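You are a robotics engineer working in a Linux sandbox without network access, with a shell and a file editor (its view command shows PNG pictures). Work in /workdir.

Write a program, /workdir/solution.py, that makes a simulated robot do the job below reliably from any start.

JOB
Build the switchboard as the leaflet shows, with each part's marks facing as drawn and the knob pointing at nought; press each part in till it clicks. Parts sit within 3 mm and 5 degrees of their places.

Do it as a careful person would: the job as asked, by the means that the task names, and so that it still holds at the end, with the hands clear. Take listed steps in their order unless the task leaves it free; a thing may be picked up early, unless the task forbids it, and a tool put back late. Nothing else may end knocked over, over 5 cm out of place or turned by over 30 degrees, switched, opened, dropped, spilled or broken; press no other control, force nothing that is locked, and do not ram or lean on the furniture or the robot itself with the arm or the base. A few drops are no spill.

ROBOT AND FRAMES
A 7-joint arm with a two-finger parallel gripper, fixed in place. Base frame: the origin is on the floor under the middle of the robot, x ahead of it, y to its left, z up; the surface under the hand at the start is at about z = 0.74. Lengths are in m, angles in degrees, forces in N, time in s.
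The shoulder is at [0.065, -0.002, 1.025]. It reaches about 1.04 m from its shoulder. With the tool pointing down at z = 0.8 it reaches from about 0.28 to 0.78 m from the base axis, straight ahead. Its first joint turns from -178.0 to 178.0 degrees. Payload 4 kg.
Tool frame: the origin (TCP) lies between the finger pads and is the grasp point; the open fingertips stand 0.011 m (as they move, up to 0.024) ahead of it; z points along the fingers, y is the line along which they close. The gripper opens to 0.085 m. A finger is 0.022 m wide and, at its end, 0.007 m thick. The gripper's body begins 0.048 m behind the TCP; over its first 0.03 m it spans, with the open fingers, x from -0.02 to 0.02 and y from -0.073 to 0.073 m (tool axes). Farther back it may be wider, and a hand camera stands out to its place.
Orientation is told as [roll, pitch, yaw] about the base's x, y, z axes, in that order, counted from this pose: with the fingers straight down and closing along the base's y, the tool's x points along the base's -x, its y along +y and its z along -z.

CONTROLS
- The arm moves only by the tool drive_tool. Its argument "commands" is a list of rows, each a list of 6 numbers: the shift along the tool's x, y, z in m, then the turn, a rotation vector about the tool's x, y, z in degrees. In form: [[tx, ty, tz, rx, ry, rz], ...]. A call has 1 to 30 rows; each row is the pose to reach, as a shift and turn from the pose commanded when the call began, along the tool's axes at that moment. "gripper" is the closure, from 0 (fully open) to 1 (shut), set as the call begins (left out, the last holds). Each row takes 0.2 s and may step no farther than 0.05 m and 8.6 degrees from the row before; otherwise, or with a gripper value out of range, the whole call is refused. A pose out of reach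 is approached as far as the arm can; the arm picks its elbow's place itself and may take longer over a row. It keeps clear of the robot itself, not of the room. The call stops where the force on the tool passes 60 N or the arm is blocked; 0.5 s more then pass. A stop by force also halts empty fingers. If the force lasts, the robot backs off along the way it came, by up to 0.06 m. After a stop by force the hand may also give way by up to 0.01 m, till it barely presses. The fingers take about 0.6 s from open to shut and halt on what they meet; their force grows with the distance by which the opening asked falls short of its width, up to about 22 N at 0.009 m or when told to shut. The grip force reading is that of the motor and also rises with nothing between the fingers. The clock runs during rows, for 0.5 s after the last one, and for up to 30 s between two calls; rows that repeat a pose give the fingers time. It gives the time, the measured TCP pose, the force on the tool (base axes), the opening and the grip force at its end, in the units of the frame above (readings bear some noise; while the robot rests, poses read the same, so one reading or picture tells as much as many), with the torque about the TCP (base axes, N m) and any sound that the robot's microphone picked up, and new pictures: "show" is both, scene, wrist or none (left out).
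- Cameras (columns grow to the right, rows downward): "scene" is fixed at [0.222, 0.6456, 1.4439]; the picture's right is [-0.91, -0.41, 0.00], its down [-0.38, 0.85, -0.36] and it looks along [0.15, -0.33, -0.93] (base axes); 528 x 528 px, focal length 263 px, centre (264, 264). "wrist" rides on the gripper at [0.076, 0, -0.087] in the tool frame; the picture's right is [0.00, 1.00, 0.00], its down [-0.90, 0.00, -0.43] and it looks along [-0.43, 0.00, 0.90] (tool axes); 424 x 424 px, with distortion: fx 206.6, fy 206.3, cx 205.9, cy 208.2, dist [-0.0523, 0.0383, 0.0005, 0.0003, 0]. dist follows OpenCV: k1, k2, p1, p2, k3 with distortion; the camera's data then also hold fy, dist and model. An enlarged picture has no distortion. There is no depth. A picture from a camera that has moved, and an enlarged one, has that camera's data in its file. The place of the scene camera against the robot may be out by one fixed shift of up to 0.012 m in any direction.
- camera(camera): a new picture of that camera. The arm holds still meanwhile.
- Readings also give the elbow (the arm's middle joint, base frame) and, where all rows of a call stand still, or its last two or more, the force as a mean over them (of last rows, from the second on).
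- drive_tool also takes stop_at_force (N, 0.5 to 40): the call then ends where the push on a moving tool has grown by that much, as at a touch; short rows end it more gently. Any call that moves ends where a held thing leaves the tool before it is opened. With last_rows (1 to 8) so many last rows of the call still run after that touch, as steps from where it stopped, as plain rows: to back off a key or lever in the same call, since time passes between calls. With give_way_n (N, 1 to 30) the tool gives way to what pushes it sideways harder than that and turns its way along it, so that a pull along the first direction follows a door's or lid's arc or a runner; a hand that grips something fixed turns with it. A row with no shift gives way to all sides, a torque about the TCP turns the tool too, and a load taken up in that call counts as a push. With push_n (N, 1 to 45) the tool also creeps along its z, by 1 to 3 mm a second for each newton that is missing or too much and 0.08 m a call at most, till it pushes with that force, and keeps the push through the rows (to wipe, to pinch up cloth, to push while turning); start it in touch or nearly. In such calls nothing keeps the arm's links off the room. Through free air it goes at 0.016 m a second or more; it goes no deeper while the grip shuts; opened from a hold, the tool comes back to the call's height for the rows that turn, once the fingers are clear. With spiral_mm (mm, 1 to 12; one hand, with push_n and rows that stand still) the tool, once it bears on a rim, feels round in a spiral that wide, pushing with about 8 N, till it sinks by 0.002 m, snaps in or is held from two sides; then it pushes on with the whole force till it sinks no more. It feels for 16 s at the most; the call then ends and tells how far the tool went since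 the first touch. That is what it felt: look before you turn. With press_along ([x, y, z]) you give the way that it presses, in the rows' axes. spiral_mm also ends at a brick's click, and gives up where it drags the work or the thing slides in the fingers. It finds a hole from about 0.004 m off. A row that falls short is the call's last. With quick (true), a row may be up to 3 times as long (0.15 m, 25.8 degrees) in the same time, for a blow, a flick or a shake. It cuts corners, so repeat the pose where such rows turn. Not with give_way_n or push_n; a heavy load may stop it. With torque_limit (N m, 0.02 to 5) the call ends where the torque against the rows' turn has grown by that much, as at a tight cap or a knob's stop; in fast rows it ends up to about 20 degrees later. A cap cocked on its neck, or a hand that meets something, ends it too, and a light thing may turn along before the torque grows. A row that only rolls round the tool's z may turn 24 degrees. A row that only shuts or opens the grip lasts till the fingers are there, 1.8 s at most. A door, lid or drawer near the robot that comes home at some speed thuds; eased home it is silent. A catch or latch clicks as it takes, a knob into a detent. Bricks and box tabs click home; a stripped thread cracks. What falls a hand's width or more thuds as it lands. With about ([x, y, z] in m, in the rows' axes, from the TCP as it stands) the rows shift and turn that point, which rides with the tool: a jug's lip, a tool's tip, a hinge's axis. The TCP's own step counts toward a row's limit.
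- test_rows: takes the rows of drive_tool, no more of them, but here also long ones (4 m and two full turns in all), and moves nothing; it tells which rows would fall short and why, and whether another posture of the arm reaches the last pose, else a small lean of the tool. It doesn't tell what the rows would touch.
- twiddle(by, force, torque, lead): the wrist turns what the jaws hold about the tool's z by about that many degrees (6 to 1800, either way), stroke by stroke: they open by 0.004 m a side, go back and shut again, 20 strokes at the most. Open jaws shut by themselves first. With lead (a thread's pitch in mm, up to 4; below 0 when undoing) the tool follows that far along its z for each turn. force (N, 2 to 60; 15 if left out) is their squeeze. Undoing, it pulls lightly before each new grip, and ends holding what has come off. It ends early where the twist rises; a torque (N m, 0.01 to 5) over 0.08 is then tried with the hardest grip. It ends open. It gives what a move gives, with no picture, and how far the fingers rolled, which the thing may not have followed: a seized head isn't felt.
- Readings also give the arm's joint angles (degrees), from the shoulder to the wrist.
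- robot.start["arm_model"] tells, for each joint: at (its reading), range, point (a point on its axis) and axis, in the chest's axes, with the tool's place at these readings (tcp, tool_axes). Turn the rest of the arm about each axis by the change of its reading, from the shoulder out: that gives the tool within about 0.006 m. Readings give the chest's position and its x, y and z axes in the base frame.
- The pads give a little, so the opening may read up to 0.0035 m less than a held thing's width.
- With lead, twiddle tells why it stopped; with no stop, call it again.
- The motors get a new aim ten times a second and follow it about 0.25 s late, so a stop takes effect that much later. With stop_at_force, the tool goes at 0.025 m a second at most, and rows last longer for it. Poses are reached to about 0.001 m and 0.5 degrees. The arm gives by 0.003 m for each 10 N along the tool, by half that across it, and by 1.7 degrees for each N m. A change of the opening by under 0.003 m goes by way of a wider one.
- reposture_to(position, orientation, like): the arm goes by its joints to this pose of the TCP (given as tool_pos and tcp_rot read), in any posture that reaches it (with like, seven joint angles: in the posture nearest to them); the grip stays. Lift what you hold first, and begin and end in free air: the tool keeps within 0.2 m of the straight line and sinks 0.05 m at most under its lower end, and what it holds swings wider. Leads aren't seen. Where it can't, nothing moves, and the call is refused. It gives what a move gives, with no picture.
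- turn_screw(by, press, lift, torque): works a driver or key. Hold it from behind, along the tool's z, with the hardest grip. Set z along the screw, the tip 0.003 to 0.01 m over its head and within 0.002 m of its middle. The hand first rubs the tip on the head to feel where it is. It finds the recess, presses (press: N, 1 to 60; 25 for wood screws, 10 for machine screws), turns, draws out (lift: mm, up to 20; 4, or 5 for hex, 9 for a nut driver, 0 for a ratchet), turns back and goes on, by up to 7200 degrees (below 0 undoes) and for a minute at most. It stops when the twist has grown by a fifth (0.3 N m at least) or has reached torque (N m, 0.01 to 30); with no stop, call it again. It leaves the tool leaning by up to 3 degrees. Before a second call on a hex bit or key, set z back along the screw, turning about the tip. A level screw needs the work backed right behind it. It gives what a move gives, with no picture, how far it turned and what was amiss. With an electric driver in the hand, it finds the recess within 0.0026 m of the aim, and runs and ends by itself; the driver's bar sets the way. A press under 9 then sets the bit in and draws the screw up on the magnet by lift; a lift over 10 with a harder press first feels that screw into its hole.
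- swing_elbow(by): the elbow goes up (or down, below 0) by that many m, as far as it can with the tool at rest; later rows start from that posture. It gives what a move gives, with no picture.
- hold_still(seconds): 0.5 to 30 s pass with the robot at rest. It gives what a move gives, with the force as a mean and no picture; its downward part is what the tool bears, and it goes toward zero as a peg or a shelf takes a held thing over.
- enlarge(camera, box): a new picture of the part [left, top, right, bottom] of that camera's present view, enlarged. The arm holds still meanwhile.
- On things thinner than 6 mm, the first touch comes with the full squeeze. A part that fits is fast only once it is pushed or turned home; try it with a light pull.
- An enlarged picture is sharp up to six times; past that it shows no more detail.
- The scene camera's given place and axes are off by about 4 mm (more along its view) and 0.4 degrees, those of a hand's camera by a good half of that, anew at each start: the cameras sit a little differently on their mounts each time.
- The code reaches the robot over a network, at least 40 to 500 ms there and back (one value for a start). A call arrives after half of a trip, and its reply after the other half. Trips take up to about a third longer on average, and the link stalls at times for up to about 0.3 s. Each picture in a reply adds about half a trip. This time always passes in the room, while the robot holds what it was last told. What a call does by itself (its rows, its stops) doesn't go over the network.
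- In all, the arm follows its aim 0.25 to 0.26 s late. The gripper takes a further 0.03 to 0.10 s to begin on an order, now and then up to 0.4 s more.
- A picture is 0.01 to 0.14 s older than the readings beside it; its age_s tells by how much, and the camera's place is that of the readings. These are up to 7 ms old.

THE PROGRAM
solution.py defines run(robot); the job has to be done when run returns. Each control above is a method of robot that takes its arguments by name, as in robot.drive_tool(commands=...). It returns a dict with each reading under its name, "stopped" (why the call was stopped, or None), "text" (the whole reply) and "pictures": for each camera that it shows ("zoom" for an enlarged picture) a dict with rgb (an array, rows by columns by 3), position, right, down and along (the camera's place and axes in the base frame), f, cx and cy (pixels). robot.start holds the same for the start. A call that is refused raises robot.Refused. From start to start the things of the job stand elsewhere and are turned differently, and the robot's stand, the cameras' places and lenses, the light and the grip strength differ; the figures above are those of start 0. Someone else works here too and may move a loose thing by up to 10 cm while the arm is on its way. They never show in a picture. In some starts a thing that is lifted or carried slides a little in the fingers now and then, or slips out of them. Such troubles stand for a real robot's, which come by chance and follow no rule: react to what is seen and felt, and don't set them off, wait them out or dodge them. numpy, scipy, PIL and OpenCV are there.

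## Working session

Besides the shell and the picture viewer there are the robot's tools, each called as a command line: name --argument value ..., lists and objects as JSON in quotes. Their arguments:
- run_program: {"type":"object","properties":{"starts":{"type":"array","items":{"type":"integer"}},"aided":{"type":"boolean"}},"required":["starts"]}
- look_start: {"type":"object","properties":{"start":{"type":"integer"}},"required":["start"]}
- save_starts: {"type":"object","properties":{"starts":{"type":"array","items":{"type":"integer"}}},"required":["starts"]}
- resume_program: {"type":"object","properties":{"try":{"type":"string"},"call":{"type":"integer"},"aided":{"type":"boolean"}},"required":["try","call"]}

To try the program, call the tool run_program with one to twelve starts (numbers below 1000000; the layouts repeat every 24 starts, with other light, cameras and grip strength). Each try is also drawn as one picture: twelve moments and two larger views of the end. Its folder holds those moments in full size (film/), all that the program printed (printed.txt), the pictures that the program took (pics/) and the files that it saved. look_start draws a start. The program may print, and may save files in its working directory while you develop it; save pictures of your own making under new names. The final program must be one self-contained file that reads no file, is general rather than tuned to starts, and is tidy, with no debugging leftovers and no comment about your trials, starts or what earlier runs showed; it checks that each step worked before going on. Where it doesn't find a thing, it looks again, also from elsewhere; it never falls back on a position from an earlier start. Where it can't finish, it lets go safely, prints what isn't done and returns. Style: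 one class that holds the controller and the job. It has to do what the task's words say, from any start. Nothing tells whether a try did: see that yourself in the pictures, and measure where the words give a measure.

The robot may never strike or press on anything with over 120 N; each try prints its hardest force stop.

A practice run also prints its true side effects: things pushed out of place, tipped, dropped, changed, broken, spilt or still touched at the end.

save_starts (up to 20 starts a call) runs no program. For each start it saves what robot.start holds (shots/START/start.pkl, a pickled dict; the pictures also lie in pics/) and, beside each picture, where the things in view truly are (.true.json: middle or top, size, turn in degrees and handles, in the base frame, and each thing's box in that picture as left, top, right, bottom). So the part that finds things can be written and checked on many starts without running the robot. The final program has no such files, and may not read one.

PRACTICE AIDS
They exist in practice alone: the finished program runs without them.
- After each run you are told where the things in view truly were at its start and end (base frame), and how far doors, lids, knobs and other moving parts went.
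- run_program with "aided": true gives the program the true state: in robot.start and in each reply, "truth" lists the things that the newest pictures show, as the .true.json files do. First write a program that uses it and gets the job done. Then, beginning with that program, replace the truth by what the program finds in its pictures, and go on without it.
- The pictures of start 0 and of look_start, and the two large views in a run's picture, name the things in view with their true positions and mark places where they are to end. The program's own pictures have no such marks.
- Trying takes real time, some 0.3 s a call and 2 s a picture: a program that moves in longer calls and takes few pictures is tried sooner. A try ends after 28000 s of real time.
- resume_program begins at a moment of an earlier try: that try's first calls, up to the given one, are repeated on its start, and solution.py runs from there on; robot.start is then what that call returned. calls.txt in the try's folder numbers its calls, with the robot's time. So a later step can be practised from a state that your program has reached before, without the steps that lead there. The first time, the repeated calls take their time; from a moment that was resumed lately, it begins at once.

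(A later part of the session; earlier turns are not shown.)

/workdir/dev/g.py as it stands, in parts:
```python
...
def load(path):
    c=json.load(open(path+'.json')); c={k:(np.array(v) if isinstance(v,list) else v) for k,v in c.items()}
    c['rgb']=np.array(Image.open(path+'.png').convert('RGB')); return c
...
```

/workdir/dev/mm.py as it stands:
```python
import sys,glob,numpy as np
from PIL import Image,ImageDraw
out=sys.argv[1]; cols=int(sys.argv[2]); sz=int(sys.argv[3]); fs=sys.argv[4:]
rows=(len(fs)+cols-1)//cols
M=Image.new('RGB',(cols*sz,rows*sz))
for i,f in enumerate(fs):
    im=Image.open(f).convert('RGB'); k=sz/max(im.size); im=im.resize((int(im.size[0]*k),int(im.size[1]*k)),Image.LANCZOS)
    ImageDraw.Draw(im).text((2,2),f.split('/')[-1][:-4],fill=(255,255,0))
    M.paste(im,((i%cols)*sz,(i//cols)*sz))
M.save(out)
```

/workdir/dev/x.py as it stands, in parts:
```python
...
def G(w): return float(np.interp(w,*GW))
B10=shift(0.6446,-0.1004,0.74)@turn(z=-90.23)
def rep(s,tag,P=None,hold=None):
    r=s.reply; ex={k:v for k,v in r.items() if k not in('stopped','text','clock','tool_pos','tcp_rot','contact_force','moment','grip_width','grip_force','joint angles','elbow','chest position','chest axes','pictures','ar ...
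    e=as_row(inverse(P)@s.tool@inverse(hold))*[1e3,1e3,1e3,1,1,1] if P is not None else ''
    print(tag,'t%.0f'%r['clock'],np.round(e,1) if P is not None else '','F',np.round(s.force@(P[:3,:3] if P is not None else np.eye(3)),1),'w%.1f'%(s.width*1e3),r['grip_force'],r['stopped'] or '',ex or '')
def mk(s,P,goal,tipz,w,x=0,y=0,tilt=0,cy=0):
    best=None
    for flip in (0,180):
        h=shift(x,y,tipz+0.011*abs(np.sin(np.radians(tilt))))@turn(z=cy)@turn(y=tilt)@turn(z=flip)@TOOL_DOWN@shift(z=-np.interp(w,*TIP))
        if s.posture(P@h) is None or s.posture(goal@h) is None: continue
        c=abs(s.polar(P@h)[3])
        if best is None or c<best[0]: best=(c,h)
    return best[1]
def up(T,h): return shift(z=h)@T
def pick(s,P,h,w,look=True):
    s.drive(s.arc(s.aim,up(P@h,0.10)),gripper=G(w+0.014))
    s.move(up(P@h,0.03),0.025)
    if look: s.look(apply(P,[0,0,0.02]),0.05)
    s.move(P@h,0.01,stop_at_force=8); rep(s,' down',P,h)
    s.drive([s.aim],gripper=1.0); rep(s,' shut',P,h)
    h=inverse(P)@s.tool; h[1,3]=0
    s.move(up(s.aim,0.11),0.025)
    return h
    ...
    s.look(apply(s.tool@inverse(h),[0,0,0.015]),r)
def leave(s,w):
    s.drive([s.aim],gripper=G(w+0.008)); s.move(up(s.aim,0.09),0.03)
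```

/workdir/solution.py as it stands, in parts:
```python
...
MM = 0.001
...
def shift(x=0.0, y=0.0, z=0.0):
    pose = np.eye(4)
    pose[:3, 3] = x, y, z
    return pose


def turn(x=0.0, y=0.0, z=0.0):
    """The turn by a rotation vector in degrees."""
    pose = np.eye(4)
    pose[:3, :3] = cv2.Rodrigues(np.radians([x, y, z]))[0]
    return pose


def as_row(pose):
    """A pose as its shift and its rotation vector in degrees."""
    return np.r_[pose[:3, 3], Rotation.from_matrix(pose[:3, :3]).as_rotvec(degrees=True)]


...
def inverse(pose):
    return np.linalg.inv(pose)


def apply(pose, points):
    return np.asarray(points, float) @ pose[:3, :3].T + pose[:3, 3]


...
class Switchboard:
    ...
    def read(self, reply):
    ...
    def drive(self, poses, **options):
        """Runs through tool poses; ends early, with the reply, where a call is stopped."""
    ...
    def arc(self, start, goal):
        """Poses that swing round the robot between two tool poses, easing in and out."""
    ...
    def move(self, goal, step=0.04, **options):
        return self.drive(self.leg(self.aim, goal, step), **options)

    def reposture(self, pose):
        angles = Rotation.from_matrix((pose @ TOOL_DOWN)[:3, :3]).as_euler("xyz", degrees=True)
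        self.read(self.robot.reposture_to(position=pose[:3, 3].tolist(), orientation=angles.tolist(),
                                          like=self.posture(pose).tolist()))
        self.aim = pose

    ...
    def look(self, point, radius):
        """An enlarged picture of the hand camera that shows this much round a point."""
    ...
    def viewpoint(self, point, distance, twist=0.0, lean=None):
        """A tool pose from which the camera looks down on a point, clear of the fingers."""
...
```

run_program --starts '[10]'

```text
start 10: the program ran to its end; ended at 71 s after 39 calls; force stops 0; side effects: none; picture: runs/012_start10/film.png
truly, at the start (base frame, m): green earth terminal middle [0.433, -0.25, 0.748], turned 109.0 degrees; blue neutral terminal middle [0.425, -0.333, 0.748], turned 34.0 degrees; grid frame middle [0.767, 0.242, 0.745], turned 92.0 degrees; socket module middle [0.559, 0.232, 0.757], turned -1.0 degrees; rocker switch middle [0.552, 0.127, 0.759], turned -92.0 degrees; rocker switch middle [0.593, 0.173, 0.759], turned -102.0 degrees; fan regulator middle [0.552, 0.361, 0.762], turned -165.0 degrees; rocker switch middle [0.577, 0.079, 0.759], turned 62.0 degrees; rocker switch middle [0.447, 0.192, 0.759], turned -102.0 degrees; fuse module middle [0.37, -0.074, 0.757], turned 85.0 degrees; red indicator middle [0.624, -0.32, 0.759], turned 39.0 degrees; bell push middle [0.469, -0.173, 0.76], turned 20.0 degrees; usb module middle [0.843, -0.221, 0.757], turned 61.0 degrees; usb module middle [0.518, -0.362, 0.757], turned 148.0 degrees; rocker switch middle [0.375, 0.02, 0.759], turned -147.0 degrees; socket module middle [0.561, -0.286, 0.757], turned 95.0 degrees
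truly, at the end (base frame, m): green earth terminal middle [0.645, -0.05, 0.752], turned -90.0 degrees; blue neutral terminal middle [0.648, -0.154, 0.756], turned -90.0 degrees; grid frame middle [0.767, 0.242, 0.745], turned 92.0 degrees; socket module middle [0.559, 0.232, 0.757], turned -1.0 degrees; rocker switch middle [0.552, 0.127, 0.759], turned -92.0 degrees; rocker switch middle [0.593, 0.173, 0.759], turned -102.0 degrees; fan regulator middle [0.552, 0.361, 0.762], turned -165.0 degrees; rocker switch middle [0.577, 0.079, 0.759], turned 62.0 degrees; rocker switch middle [0.447, 0.192, 0.759], turned -102.0 degrees; fuse module middle [0.37, -0.074, 0.757], turned 85.0 degrees; red indicator middle [0.624, -0.32, 0.759], turned 39.0 degrees; bell push middle [0.469, -0.173, 0.76], turned 20.0 degrees; usb module middle [0.843, -0.221, 0.757], turned 61.0 degrees; usb module middle [0.518, -0.362, 0.757], turned 148.0 degrees; rocker switch middle [0.375, 0.02, 0.759], turned -147.0 degrees; socket module middle [0.561, -0.286, 0.757], turned 95.0 degrees
ts allow a turn about the tool's z of: [310.0, -110.0]
chest position: [-0.0005, 0.0001, 1.0248]
chest axes: [[1.0, 0.0, 0.0005], [0.0, 1.0, -0.0001], [-0.0005, 0.0001, 1.0]]
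 push25 t34 [-0.4  0.2  1.1  0.   0.   0.1] F [ -2.2 -11.8  25.2] w13.9 29.0  {'mean force': [-11.4, 2.25, 23.86], "joints allow a turn about the tool's z of": [310.0, -110.0]}
 pull t36 [-0.4  0.2  1.1  0.   0.   0.1] F [-3.3 -2.3  5.4] w13.9 28.9  {"joints allow a turn about the tool's z of": [310.0, -110.0]}
 down t46 [-1.3 -1.8 -4.1  0.   0.1  0. ] F [-0.5 -0.2  0.4] w27.9 0.1  {"joints allow a turn about the tool's z of": [300.0, -150.0]}
 shut t47 [-0.2 -1.8 -3.7 -0.1  0.  -0.1] F [ 0.2 -0.1  0.4] w13.9 28.4  {'mean force': [-0.11, -0.03, 0.43], "joints allow a turn about the tool's z of": [300.0, -150.0]}
 over t56 [ 2.1 -1.2  9.6  0.2  0.1 -0.1] F [-0.1 -0.5  0.4] w13.9 28.6  {"joints allow a turn about the tool's z of": [130.0, -280.0]}
 touch t58 [ 2.4  2.2  5.4  0.1  0.1 -0.1] F [0.7 0.1 0.3] w13.9 29.2 stopped in row 5: the force on the tool changed by as much as was asked; the commanded pose now lies on the row's line, as far along as the tool got {"joints allow a turn about the tool's z of": [130.0, -280.0], 'stopped in row 5': "the force on the tool changed by as much as was asked; the commanded pose now lies on the row's line, as far along as the tool got"}
 push8 t59 [ 2.8  2.7  5.2  0.2 -0.2 -0.1] F [-0.6 -1.1  7.7] w13.9 29.0  {'mean force': [-1.46, 0.18, 6.74], "joints allow a turn about the tool's z of": [130.0, -280.0]}
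 push15 t61 [ 3.1  3.   4.9  0.4 -0.2 -0.1] F [-1.4 -3.4 14.6] w13.9 28.6  {'mean force': [-2.82, 1.21, 13.37], "joints allow a turn about the tool's z of": [130.0, -280.0]}
clock: 60.8
tool_pos: [0.6472, -0.1532, 0.7737]
tcp_rot: [-0.3, 0.2, 89.6]
contact_force: [-3.4, 1.4, 14.6]
mean force: [-2.82, 1.21, 13.37]
moment: [-0.14, 0.09, -0.01]
grip_width: 0.0139
grip_force: 28.6
joint angles: [-5.4, 56.3, 19.1, 69.8, -18.9, 56.5, -63.5]
elbow: [0.4059, -0.0387, 1.2581]
joints allow a turn about the tool's z of: [130.0, -280.0]
chest position: [-0.0007, 0.0001, 1.0248]
chest axes: [[1.0, 0.0, 0.0004], [0.0, 1.0, -0.0001], [-0.0004, 0.0001, 1.0]]
 push25 t62 [ 3.3  3.9  4.8  0.6 -0.1 -0.1] F [-1.5 -6.9 24.8] w13.9 29.1  {'mean force': [-6.69, 2.03, 23.42], "joints allow a turn about the tool's z of": [130.0, -280.0]}
 pull t64 [ 3.4  4.2  4.9  0.5 -0.  -0.1] F [-0.1  0.2  7.9] w13.9 29.1  {"joints allow a turn about the tool's z of": [130.0, -280.0]}
```

```bash
cd /workdir && sed -e 's/{.joints allow[^]]*\]//; s/, "joints allow[^]]*\]//; s/the force on the tool changed[^{]*got/F/g' runs/012_start10/printed.txt | head -12; ls runs/012_start10/pics/*.png; python3 dev/mm.py dev/a.png 4 400 runs/012_start10/pics/*zoom.png
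```

```text
 down t15 [ 1.1  0.2 -0.3  0.   0.   0.1] F [-0.1 -0.2 -0.2] w27.7 0.0  }
 shut t16 [ 1.2  0.7 -0.6  0.   0.   0.1] F [0.2 0.8 0.5] w13.9 28.8  {'mean force': [0.02, -0.02, 0.33]}
 over t27 [ 0.  -0.1 13.1  0.  -0.1  0.1] F [0.3 0.1 0. ] w13.9 29.3  }
 touch t30 [-0.5  0.2  1.2 -0.1  0.1  0. ] F [-1.9 -1.2 -1.5] w13.9 28.6 stopped in row 9: F"}
 push8 t31 [-0.5  0.2  1.1 -0.   0.1  0.1] F [-2.7 -4.8  8.4] w13.9 28.8  {'mean force': [-4.82, 2.16, 7.16]}
 push15 t33 [-0.4  0.2  1.1  0.   0.   0.1] F [-2.9 -7.2 14.6] w13.9 28.9  {'mean force': [-7.26, 2.4, 13.5]}
clock: 32.7
tool_pos: [0.645, -0.0512, 0.773]
tcp_rot: [0.0, 0.0, -90.0]
contact_force: [-7.2, 2.9, 14.6]
mean force: [-7.26, 2.4, 13.5]
moment: [0.08, 0.19, 0.01]
runs/012_start10/pics/000_scene.png
runs/012_start10/pics/000_wrist.png
runs/012_start10/pics/003_zoom.png
runs/012_start10/pics/006_zoom.png
runs/012_start10/pics/015_zoom.png
runs/012_start10/pics/021_zoom.png
runs/012_start10/pics/029_zoom.png
runs/012_start10/pics/037_zoom.png
runs/012_start10/pics/043_zoom.png
runs/012_start10/pics/049_zoom.png
```

View /workdir/dev/a.png

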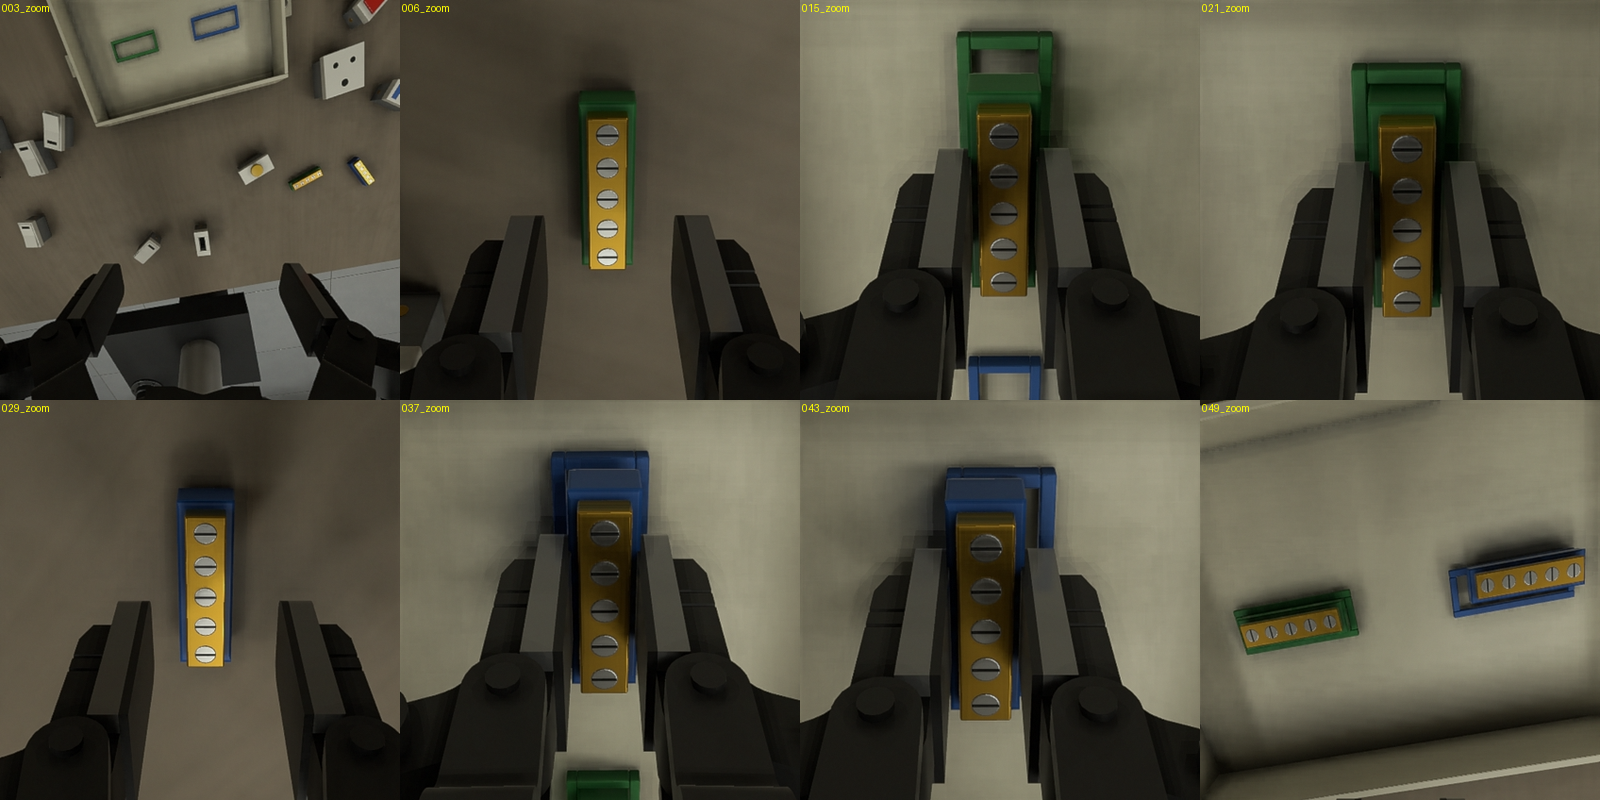

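```bash
cd /workdir && ls runs/012_start10; sed -n 12,26p runs/012_start10/calls.txt | cut -c1-250; grep -il "click\|sound" -r runs/012_start10 --include=*.txt --include=*.json
```

```text
calls.txt
film
film.png
pics
printed.txt
solution.py
12 27.0 s enlarge
13 29.5 s drive_tool
14 31.1 s drive_tool
15 32.7 s drive_tool
16 34.3 s drive_tool
17 34.4 s enlarge
18 36.5 s drive_tool
19 38.0 s drive_tool
20 39.2 s drive_tool
21 42.4 s drive_tool
22 43.9 s drive_tool
23 44.0 s enlarge
24 45.8 s drive_tool
25 46.9 s drive_tool
26 48.5 s drive_tool
```

```bash
cd /workdir && python3 - <<'E'
s=open('dev/x.py').read()
a=s.index('def rep('); b=s.index('def mk(')
s=s[:a]+'''STD=('clock','tool_pos','tcp_rot','contact_force','moment','grip_width','grip_force','joint angles','elbow','chest','joints allow','mean force')
def extra(r): return ' | '.join(l[:int(45 if 'changed by as' in l else 200)] for l in r['text'].split('\\n') if l.strip() and not l.startswith(STD))
def rep(s,tag,P=None,hold=None):
    r=s.reply
    e=as_row(inverse(P)@s.tool@inverse(hold))*[1e3,1e3,1e3,1,1,1] if P is not None else ''
    print(tag,'t%.1f'%r['clock'],' '.join('%.1f'%v for v in e),'F',' '.join('%.1f'%v for v in s.force@(P[:3,:3] if P is not None else np.eye(3))),'w%.1f'%(s.width*1e3),extra(r))
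def boot(robot,start=10):
    import pickle
    if 'arm_model' in robot.start and robot.start['clock']<0.01: return Switchboard(robot)
    now=robot.start; st=pickle.load(open('/workdir/shots/%d/start.pkl'%start,'rb'))
    s=Switchboard(SimpleNamespace(start=st)); s.robot=robot; robot.start=st; s.read(now); s.aim=s.tool; return s
'''+s[b:]
open('dev/x.py','w').write(s)
E
cat > dev/e3.py <<'E'
def run(robot):
    print(robot.start.keys())
    s=boot(robot)
    P,goal=shift(0.433,-0.25,0.74)@turn(z=109),B10@shift(-0.05,0,0.004)
    h=inverse(goal@shift(z=0.0121))@s.tool
    for z in np.arange(6,-4,-1.0):
        s.move(goal@shift(z=z*MM)@h); rep(s,'z%.0f'%z,goal,h)
    for z in (0,2,4,6):
        s.move(goal@shift(z=z*MM)@h); rep(s,'z%.0f'%z,goal,h)
    s.move(goal@h); leave(s,0.014)
    for i in range(3):
        T=up(goal@h,0.1+0.01*i); s.reposture(T); rep(s,'repo',T,np.eye(4))
        s.drive([s.aim]); rep(s,' still',T,np.eye(4))
        s.move(up(T,0.01)); rep(s,' up',up(T,0.01),np.eye(4))
E
cat src/*.py dev/x.py dev/e3.py > solution.py; python3 -m py_compile solution.py
```

```text
(no output)
```

resume_program --try "012_start10" --call 11

```text
start 10: the program ran to its end; ended at 50 s after 26 calls; force stops 0; side effects: none; picture: runs/013_start10/film.png
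truly, at the start (base frame, m): green earth terminal middle [0.433, -0.25, 0.748], turned 109.0 degrees; blue neutral terminal middle [0.425, -0.333, 0.748], turned 34.0 degrees; grid frame middle [0.767, 0.242, 0.745], turned 92.0 degrees; socket module middle [0.559, 0.232, 0.757], turned -1.0 degrees; rocker switch middle [0.552, 0.127, 0.759], turned -92.0 degrees; rocker switch middle [0.593, 0.173, 0.759], turned -102.0 degrees; fan regulator middle [0.552, 0.361, 0.762], turned -165.0 degrees; rocker switch middle [0.577, 0.079, 0.759], turned 62.0 degrees; rocker switch middle [0.447, 0.192, 0.759], turned -102.0 degrees; fuse module middle [0.37, -0.074, 0.757], turned 85.0 degrees; red indicator middle [0.624, -0.32, 0.759], turned 39.0 degrees; bell push middle [0.469, -0.173, 0.76], turned 20.0 degrees; usb module middle [0.843, -0.221, 0.757], turned 61.0 degrees; usb module middle [0.518, -0.362, 0.757], turned 148.0 degrees; rocker switch middle [0.375, 0.02, 0.759], turned -147.0 degrees; socket module middle [0.561, -0.286, 0.757], turned 95.0 degrees
truly, at the end (base frame, m): green earth terminal middle [0.645, -0.05, 0.752], turned -90.0 degrees; blue neutral terminal middle [0.425, -0.333, 0.748], turned 34.0 degrees; grid frame middle [0.767, 0.242, 0.745], turned 92.0 degrees; socket module middle [0.559, 0.232, 0.757], turned -1.0 degrees; rocker switch middle [0.552, 0.127, 0.759], turned -92.0 degrees; rocker switch middle [0.593, 0.173, 0.759], turned -102.0 degrees; fan regulator middle [0.552, 0.361, 0.762], turned -165.0 degrees; rocker switch middle [0.577, 0.079, 0.759], turned 62.0 degrees; rocker switch middle [0.447, 0.192, 0.759], turned -102.0 degrees; fuse module middle [0.37, -0.074, 0.757], turned 85.0 degrees; red indicator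 middle [0.624, -0.32, 0.759], turned 39.0 degrees; bell push middle [0.469, -0.173, 0.76], turned 20.0 degrees; usb module middle [0.843, -0.221, 0.757], turned 61.0 degrees; usb module middle [0.518, -0.362, 0.757], turned 148.0 degrees; rocker switch middle [0.375, 0.02, 0.759], turned -147.0 degrees; socket module middle [0.561, -0.286, 0.757], turned 95.0 degrees
dict_keys(['stopped', 'text', 'clock', 'tool_pos', 'tcp_rot', 'contact_force', 'moment', 'grip_width', 'grip_force', 'joint angles', 'elbow', "joints allow a turn about the tool's z of", 'chest position', 'chest axes', 'pictures', 'arm_model'])
z6 t27.4 1.3 0.4 6.6 -0.0 0.1 0.0 F -0.0 0.1 0.2 w14.1 
z5 t28.2 1.5 0.4 5.5 0.1 0.1 0.0 F -0.5 0.4 0.6 w14.1 
z4 t29.1 -0.1 0.4 3.0 -0.0 0.0 -0.0 F -0.4 -0.1 -0.3 w14.1 
z3 t29.9 -0.3 0.5 2.3 0.1 0.1 0.0 F -0.2 0.3 -0.5 w14.1 
z2 t30.7 -0.1 0.6 1.6 0.1 0.1 0.0 F 0.0 -1.1 1.5 w14.1 
z1 t31.5 -0.1 0.5 1.5 0.1 0.1 0.0 F -0.1 0.3 1.8 w14.1 
z0 t32.3 0.1 0.6 0.7 -0.0 0.1 0.0 F 0.5 0.1 2.8 w14.1 heard: snap
z-1 t33.2 0.1 0.7 0.7 0.1 0.1 0.0 F 0.3 -1.2 4.8 w14.1 
z-2 t34.0 0.1 0.7 0.7 0.1 0.1 0.0 F -0.5 -1.9 3.5 w14.1 
z-3 t34.8 0.1 0.6 0.7 -0.0 0.1 -0.1 F 1.4 -3.4 7.9 w14.1 
z0 t35.6 0.1 0.6 0.7 -0.0 0.1 0.0 F 0.2 0.0 1.2 w14.1 
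z2 t36.6 0.1 0.6 0.7 0.1 0.1 0.0 F -1.0 2.0 -4.0 w14.1 
z4 t37.5 0.0 0.4 4.6 0.1 0.1 0.0 F -0.3 -0.5 -1.6 w14.1 heard: pop
z6 t38.4 0.1 0.5 5.7 0.1 0.1 0.0 F 0.1 0.4 0.0 w14.1 
repo t43.3 0.2 -0.2 0.1 0.2 -0.2 0.0 F 0.5 0.3 -0.4 w22.0 
 still t44.2 0.0 -0.4 0.4 0.2 -0.2 0.0 F -0.6 0.6 0.4 w22.0 
 up t45.0 -0.5 0.1 0.0 -0.2 0.1 0.0 F -0.5 0.6 -0.1 w22.0 
repo t45.8 -0.1 0.2 0.1 -0.1 0.1 0.0 F -0.0 0.0 -0.1 w22.0 
 still t46.6 -0.1 0.2 0.1 -0.1 0.1 0.0 F -0.4 0.1 -0.4 w22.0 
 up t47.4 -0.1 -0.3 0.0 -0.1 0.1 0.0 F -0.2 -0.2 0.0 w22.0 
repo t48.3 -0.1 -0.1 0.2 -0.1 0.1 0.0 F -0.6 -0.0 0.6 w22.0 
 still t49.1 -0.1 -0.1 0.1 -0.1 0.1 0.0 F 0.4 0.8 0.4 w22.0 
 up t49.9 -0.1 -0.6 0.5 -0.2 0.1 0.0 F -0.6 0.5 0.1 w22.0
```

```bash
cd /workdir
python3 - <<'E'
s=open('dev/x.py').read()
a=s.index('def pick('); b=s.index('def leave(')
s=s[:a]+'''def pick(s,P,h,w,look=0.05,gap=0.014):
    s.drive(s.arc(s.aim,up(P@h,0.10)),gripper=G(w+gap))
    s.reposture(up(P@h,0.03)); rep(s,' pre',P,h)
    if look: s.look(apply(P,[0,0,0.02]),look)
    s.move(P@h,0.01,stop_at_force=8); rep(s,' down',P,h)
    s.drive([s.aim],gripper=1.0)
    h=inverse(P)@s.tool; h[1,3]=0
    s.move(up(s.aim,0.11),0.025)
    return h
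def over(s,goal,h,z,r=0.04):
    s.drive(s.arc(s.aim,up(goal@h,0.10)))
    s.reposture(up(goal@h,z)); rep(s,' over',goal,h)
    s.look(apply(s.tool@inverse(h),[0,0,0.02]),r)
def steps(s,goal,h,zs):
    for z in zs:
        s.move(goal@shift(z=z*MM)@h,0.004); rep(s,'  z%.0f'%z,goal,h)
        if s.force[2]>25 or 'snap' in s.reply.get('heard',''): break
'''+s[b:]
open('dev/x.py','w').write(s)
E
cat > dev/e3.py <<'E'
def run(robot):
    s=boot(robot)
    P=np.array([0.5,-0.1,0.74]); s.reposture(s.viewpoint(P,0.35)); s.look(P,0.3)
    for P,goal,off in ((shift(0.433,-0.25,0.74)@turn(z=109),B10@shift(-0.05,0,0.004),(0.001,0)),(shift(0.425,-0.333,0.74)@turn(z=34),B10@shift(0.05,0,0.004),(0.0,0.001))):
        h=mk(s,P,goal,0.0055,0.014); h=pick(s,P,h,0.014,0)
        over(s,goal@shift(*off),h,0.008)
        s.move(goal@shift(*off,-0.004)@h,0.002,stop_at_force=8); rep(s,' touch',goal,h)
        leave(s,0.014)
    P=shift(0.767,0.242,0.74)@turn(z=92); goal=B10@shift(z=0.038)
    for tilt in (20,-20,25,-25):
        try: h=mk(s,P,goal,0.001,0.037,tilt=tilt); break
        except TypeError: pass
    print('tilt',tilt)
    s.drive(s.arc(s.aim,up(P@h,0.15))); s.read(robot.hold_still(seconds=1)); print(s.reply['mean force'],s.reply['moment'])
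    h=pick(s,P,h,0.037,0.14); s.read(robot.hold_still(seconds=1)); print(s.reply['mean force'],s.reply['moment']); rep(s,'held')
    over(s,goal,h,0.02,0.14)
    steps(s,goal,h,(10,8,6,4,2,0,-2,-4,-6,-8,-10))
    leave(s,0.037)
    C=apply(B10,[0,0,0.04]); s.drive(s.arc(s.aim,s.viewpoint(C,0.28,0))); s.look(C,0.14)
E
cat src/*.py dev/x.py dev/e3.py > solution.py; python3 -m py_compile solution.py
```

```text
(no output)
```

run_program --starts '[10]'

```text
start 10: the program ran to its end; ended at 103 s after 50 calls; force stops 0; side effects: none; picture: runs/014_start10/film.png
truly, at the start (base frame, m): green earth terminal middle [0.433, -0.25, 0.748], turned 109.0 degrees; blue neutral terminal middle [0.425, -0.333, 0.748], turned 34.0 degrees; grid frame middle [0.767, 0.242, 0.745], turned 92.0 degrees; socket module middle [0.559, 0.232, 0.757], turned -1.0 degrees; rocker switch middle [0.552, 0.127, 0.759], turned -92.0 degrees; rocker switch middle [0.593, 0.173, 0.759], turned -102.0 degrees; fan regulator middle [0.552, 0.361, 0.762], turned -165.0 degrees; rocker switch middle [0.577, 0.079, 0.759], turned 62.0 degrees; rocker switch middle [0.447, 0.192, 0.759], turned -102.0 degrees; fuse module middle [0.37, -0.074, 0.757], turned 85.0 degrees; red indicator middle [0.624, -0.32, 0.759], turned 39.0 degrees; bell push middle [0.469, -0.173, 0.76], turned 20.0 degrees; usb module middle [0.843, -0.221, 0.757], turned 61.0 degrees; usb module middle [0.518, -0.362, 0.757], turned 148.0 degrees; rocker switch middle [0.375, 0.02, 0.759], turned -147.0 degrees; socket module middle [0.561, -0.286, 0.757], turned 95.0 degrees
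truly, at the end (base frame, m): green earth terminal middle [0.645, -0.05, 0.752], turned -90.0 degrees; blue neutral terminal middle [0.645, -0.15, 0.752], turned -90.0 degrees; grid frame middle [0.645, -0.1, 0.784], turned -90.0 degrees; socket module middle [0.559, 0.232, 0.757], turned -1.0 degrees; rocker switch middle [0.552, 0.127, 0.759], turned -92.0 degrees; rocker switch middle [0.593, 0.173, 0.759], turned -102.0 degrees; fan regulator middle [0.552, 0.361, 0.762], turned -165.0 degrees; rocker switch middle [0.577, 0.079, 0.759], turned 62.0 degrees; rocker switch middle [0.447, 0.192, 0.759], turned -102.0 degrees; fuse module middle [0.37, -0.074, 0.757], turned 85.0 degrees; red indicator middle [0.624, -0.32, 0.759], turned 39.0 degrees; bell push middle [0.469, -0.173, 0.76], turned 20.0 degrees; usb module middle [0.843, -0.221, 0.757], turned 61.0 degrees; usb module middle [0.518, -0.362, 0.757], turned 148.0 degrees; rocker switch middle [0.375, 0.02, 0.759], turned -147.0 degrees; socket module middle [0.561, -0.286, 0.757], turned 95.0 degrees
 pre t12.6 -0.3 0.3 29.4 0.0 0.1 -0.1 F -0.7 0.1 -0.3 w27.7 
 down t14.4 0.5 -0.3 0.7 -0.1 0.1 -0.1 F 0.5 0.2 -0.8 w27.7 
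 over t27.8 -0.2 0.4 8.1 0.1 -0.2 0.0 F 0.3 0.4 0.1 w13.9 
 touch t29.8 -0.4 0.3 0.1 0.1 -0.0 0.1 F -1.5 -2.5 6.3 w13.9 heard: snap
 pre t37.2 0.4 -0.4 30.2 -0.0 0.1 0.2 F -0.7 0.6 0.2 w27.4 
 down t39.1 0.3 0.1 -0.6 -0.0 0.1 0.2 F 0.0 0.2 -0.2 w27.4 
 over t49.6 -0.0 0.1 7.7 0.1 0.1 -0.2 F 0.2 -0.4 -0.6 w14.0 
 touch t51.9 0.2 0.6 0.3 0.2 0.0 -0.2 F 0.1 0.2 -0.3 w14.0 heard: snap | stopped in row 7: the force on the tool chang
tilt -25
[-0.11, 0.11, -0.25] [-0.02, 0.0, 0.01]
 pre t68.0 -0.2 -0.2 29.7 0.2 -0.1 -0.0 F 0.3 0.3 -0.5 w50.8 
 down t70.0 -1.0 0.9 -0.5 0.2 -0.1 -0.0 F 0.1 -0.3 0.6 w50.8 
[-0.24, 0.13, -1.15] [0.01, 0.01, -0.02]
held t75.5  F 0.1 0.2 -1.0 w41.9 
 over t88.4 0.3 0.1 19.7 -0.1 0.1 -0.2 F 0.0 -0.1 -0.6 w41.9 
  z10 t89.8 0.7 0.5 9.0 -0.1 0.1 -0.2 F -0.6 -0.3 -1.5 w41.9 
  z8 t90.6 0.7 0.4 7.9 -0.1 0.1 -0.2 F 0.1 -0.7 -1.0 w41.9 
  z6 t91.4 -0.2 -0.1 6.4 -0.1 0.1 -0.2 F 0.3 0.5 -1.0 w41.9 
  z4 t92.2 -0.2 0.2 4.0 -0.0 0.1 0.1 F 0.5 0.9 0.0 w41.9 
  z2 t93.0 -0.4 0.1 2.5 -0.1 -0.0 0.1 F 1.4 0.5 1.0 w41.9 
  z0 t93.9 -0.5 0.1 2.4 -0.0 -0.0 0.1 F 1.5 3.0 3.0 w41.9 
  z-2 t94.7 -0.1 0.3 1.4 -0.0 -0.0 0.0 F 0.5 0.9 3.8 w41.9 heard: snap
```

```bash
cd /workdir && d=$(ls -d runs/* | tail -1); python3 dev/mm.py dev/a.png 3 500 $(ls $d/pics/*zoom.png | tail -3)
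```

```text
(no output)
```

View /workdir/dev/a.png

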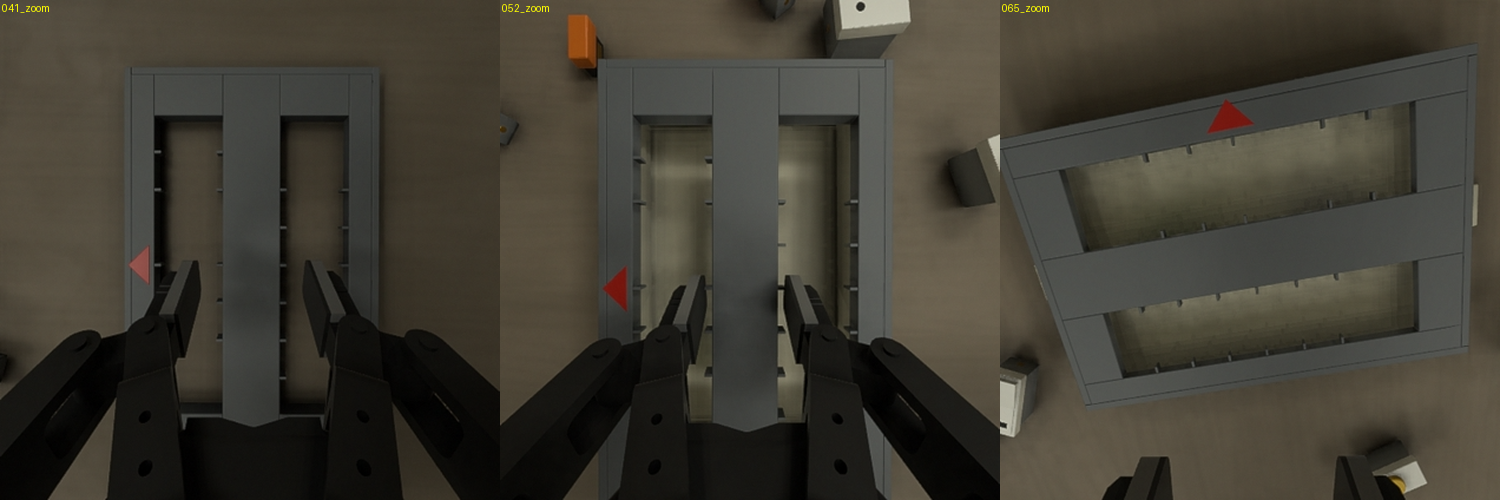

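```bash
cd /workdir
tail -5 runs/014_start10/calls.txt
cat > dev/e3.py <<'E'
def run(robot):
    s=boot(robot)
    F=B10@shift(z=0.022)
    L=[((0.559,0.232,-1),(-67.5,37.5),(1.5,0)),((0.552,0.361,-165),(22.5,37.5),(0,1.5)),((0.552,0.127,-92),(-33.75,37.5),(-1.5,0)),((0.593,0.173,-102),(-11.25,37.5),(1.5,1)),((0.37,-0.074,85),(-78.75,-37.5),(0,0)),((0.624,-0.32,39),(-56.25,-37.5),(2.5,0))]
    for (x,y,a),g,off in L:
        P=shift(x,y,0.74)@turn(z=a); goal=F@shift(g[0]*MM,g[1]*MM); off=np.array(off)*MM
        h=mk(s,P,goal,0.028,0.0446); h=pick(s,P,h,0.0446,0.045)
        over(s,goal@shift(*off),h,0.045,0.045)
        s.move(goal@shift(*off,-0.004)@h,0.004,stop_at_force=8); rep(s,' touch',goal,h)
        if 'heard' not in s.reply:
            s.drive([s.aim]*6,push_n=12,spiral_mm=3); rep(s,' spiral',goal,h)
        leave(s,0.0446)
    for (x,y,a),g,tipz,w,tilt,z0 in (((0.759,-0.268,179),(-78.75,-37.5,21),0.015,0.03,-12,0.02),((0.61,-0.39,170),(22.5,37.5,35),0.004,0.028,0,0.016)):
        P=shift(x,y,0.74)@turn(z=a); goal=F@shift(*np.array(g)*MM)
        try: h=mk(s,P,goal,tipz,w,tilt=tilt)
        except TypeError: h=mk(s,P,goal,tipz,w,tilt=-tilt)
        h=pick(s,P,h,w,0.035)
        over(s,goal,h,z0,0.04)
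        s.move(goal@shift(z=-0.005)@h,0.004,stop_at_force=8); rep(s,' touch',goal,h)
        if 'heard' not in s.reply:
            s.drive([s.aim]*6,push_n=12,spiral_mm=3); rep(s,' spiral',goal,h)
        leave(s,w)
    C=apply(B10,[0,0,0.04]); s.drive(s.arc(s.aim,s.viewpoint(C,0.28,0))); s.look(C,0.14)
E
cat src/*.py dev/x.py dev/e3.py > solution.py; python3 -m py_compile solution.py
```

```text
46 94.7 s drive_tool
47 97.3 s drive_tool
48 98.7 s drive_tool
49 102.7 s drive_tool
50 102.8 s enlarge
```

resume_program --try "014_start10" --call 49

```text
start 10: the program ran to its end; ended at 306 s after 104 calls; force stops 0; side effects: none; picture: runs/015_start10/film.png
truly, at the start (base frame, m): green earth terminal middle [0.433, -0.25, 0.748], turned 109.0 degrees; blue neutral terminal middle [0.425, -0.333, 0.748], turned 34.0 degrees; grid frame middle [0.767, 0.242, 0.745], turned 92.0 degrees; socket module middle [0.559, 0.232, 0.757], turned -1.0 degrees; rocker switch middle [0.552, 0.127, 0.759], turned -92.0 degrees; rocker switch middle [0.593, 0.173, 0.759], turned -102.0 degrees; fan regulator middle [0.552, 0.361, 0.762], turned -165.0 degrees; rocker switch middle [0.577, 0.079, 0.759], turned 62.0 degrees; rocker switch middle [0.447, 0.192, 0.759], turned -102.0 degrees; fuse module middle [0.37, -0.074, 0.757], turned 85.0 degrees; red indicator middle [0.624, -0.32, 0.759], turned 39.0 degrees; bell push middle [0.469, -0.173, 0.76], turned 20.0 degrees; usb module middle [0.843, -0.221, 0.757], turned 61.0 degrees; usb module middle [0.518, -0.362, 0.757], turned 148.0 degrees; rocker switch middle [0.375, 0.02, 0.759], turned -147.0 degrees; socket module middle [0.561, -0.286, 0.757], turned 95.0 degrees
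truly, at the end (base frame, m): blue neutral terminal middle [0.645, -0.15, 0.752], turned -90.0 degrees; grid frame middle [0.645, -0.1, 0.784], turned -90.0 degrees; socket module middle [0.683, -0.033, 0.781], turned -90.0 degrees; rocker switch middle [0.683, -0.067, 0.783], turned -90.0 degrees; rocker switch middle [0.682, -0.089, 0.783], turned -90.0 degrees; fan regulator middle [0.682, -0.123, 0.786], turned -90.0 degrees; rocker switch middle [0.577, 0.079, 0.759], turned 62.0 degrees; rocker switch middle [0.447, 0.192, 0.759], turned -102.0 degrees; fuse module middle [0.608, -0.021, 0.781], turned -90.0 degrees; red indicator middle [0.608, -0.044, 0.782], turned -90.0 degrees; bell push middle [0.469, -0.173, 0.76], turned 20.0 degrees; usb module middle [0.843, -0.221, 0.757], turned 61.0 degrees; usb module middle [0.518, -0.362, 0.757], turned 148.0 degrees; rocker switch middle [0.375, 0.02, 0.759], turned -147.0 degrees; socket module middle [0.561, -0.286, 0.757], turned 95.0 degrees; regulator knob middle [0.682, -0.123, 0.807], turned -91.0 degrees
.0 0.0 0.2 F -0.1 -0.8 -0.6 w57.9 
 over t165.6 -0.2 0.2 44.8 -0.1 -0.0 -0.1 F 0.3 -0.3 -0.4 w45.3 
 touch t167.9 -1.9 0.3 27.2 0.3 0.1 0.0 F 0.0 -0.6 0.3 w45.3 stopped in row 8: the force on the tool chang
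 spiral t171.2 -0.2 0.4 1.4 0.2 -0.2 -0.1 F 2.3 -0.6 -0.2 w45.3 the tool went since the first touch: [0.0002, -0.0002, -0.0008] | heard: snap | stopped in row 6: it sank and bears again, or is held from two sides; the commanded pose is now the measured one
 pre t177.4 0.1 0.1 29.7 -0.0 -0.1 -0.1 F -0.5 0.2 -0.3 w58.0 
 down t179.4 0.2 -0.6 1.2 -0.0 -0.1 -0.1 F -0.7 0.4 -0.4 w58.0 
 over t186.3 -0.6 0.2 45.6 0.1 -0.0 -0.2 F 0.6 -0.2 0.8 w45.0 
 touch t189.8 0.2 0.7 2.0 0.1 0.1 -0.1 F -2.4 1.7 -1.6 w45.0 heard: snap | stopped in row 13: the force on the tool chan
 pre t203.7 -0.0 -0.1 30.2 -0.1 0.0 -0.2 F -0.4 -0.0 0.3 w58.2 
 down t205.7 0.2 0.0 1.5 -0.1 0.0 -0.2 F 0.6 0.2 -0.5 w58.2 
 over t220.3 -0.3 -0.1 44.9 -0.0 0.0 0.3 F -0.6 -0.4 -0.4 w44.8 
 touch t224.0 -0.2 0.4 1.2 0.2 -0.0 0.3 F 0.0 -0.1 0.1 w44.8 heard: snap | stopped in row 13: the force on the tool chan
 pre t230.4 -0.2 0.1 29.7 -0.0 -0.1 -0.1 F 1.3 1.0 0.8 w58.0 
 down t232.4 0.7 -0.8 -0.3 -0.1 -0.1 -0.1 F -0.3 0.8 0.2 w58.0 
 over t243.7 0.5 -0.5 44.7 0.0 0.0 0.0 F 0.1 -0.5 0.2 w45.0 
 touch t246.1 1.6 0.1 27.2 0.2 -0.0 0.0 F 0.5 -0.2 0.5 w45.0 stopped in row 8: the force on the tool chang
 spiral t253.3 -0.0 0.5 1.0 0.5 -0.2 0.2 F -0.4 -0.3 1.1 w45.0 the tool went since the first touch: [0.0006, 0.0021, -0.0258] | heard: snap | stopped in row 6: it sank and bears again, or is held from two sides; the commanded pose is now the measured one
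 pre t261.7 0.2 -0.4 29.6 -0.1 -0.0 0.1 F -0.3 -0.5 0.3 w43.9 
 down t263.7 0.3 0.7 -0.8 -0.1 -0.0 0.1 F -0.2 0.9 -0.3 w43.9 
 over t272.4 -0.4 -0.0 19.7 -0.3 0.1 0.2 F 0.2 -0.1 -0.3 w30.2 
 touch t274.6 -0.2 0.9 4.3 0.2 0.3 0.2 F -0.4 2.2 -3.2 w30.2 stopped in row 7: the force on the tool chang
 spiral t276.8 -0.2 0.4 1.5 0.1 -0.3 0.1 F -0.0 1.3 0.1 w30.2 the tool went since the first touch: [0.0001, 0.0003, -0.0026] | heard: snap | stopped in row 6: it sank and bears again, or is held from two sides; the commanded pose is now the measured one
 pre t285.7 -0.1 0.0 29.5 -0.1 -0.1 -0.0 F -0.6 -0.8 0.3 w42.2 
 down t287.7 -0.1 0.9 0.7 -0.1 -0.1 -0.0 F 0.7 -0.4 -0.4 w42.2 
 over t296.6 0.1 -0.0 16.1 -0.0 0.1 0.0 F -0.2 -0.8 -0.2 w29.9 
 touch t298.6 -0.1 0.3 1.7 0.1 0.1 -0.1 F -0.4 -1.3 1.0 w29.9 heard: snap | stopped in row 6: the force on the tool chang
```

```bash
cd /workdir && d=$(ls -d runs/* | tail -1); python3 dev/mm.py dev/a.png 6 300 $(ls $d/pics/*zoom.png | tail -17)
```

```text
(no output)
```

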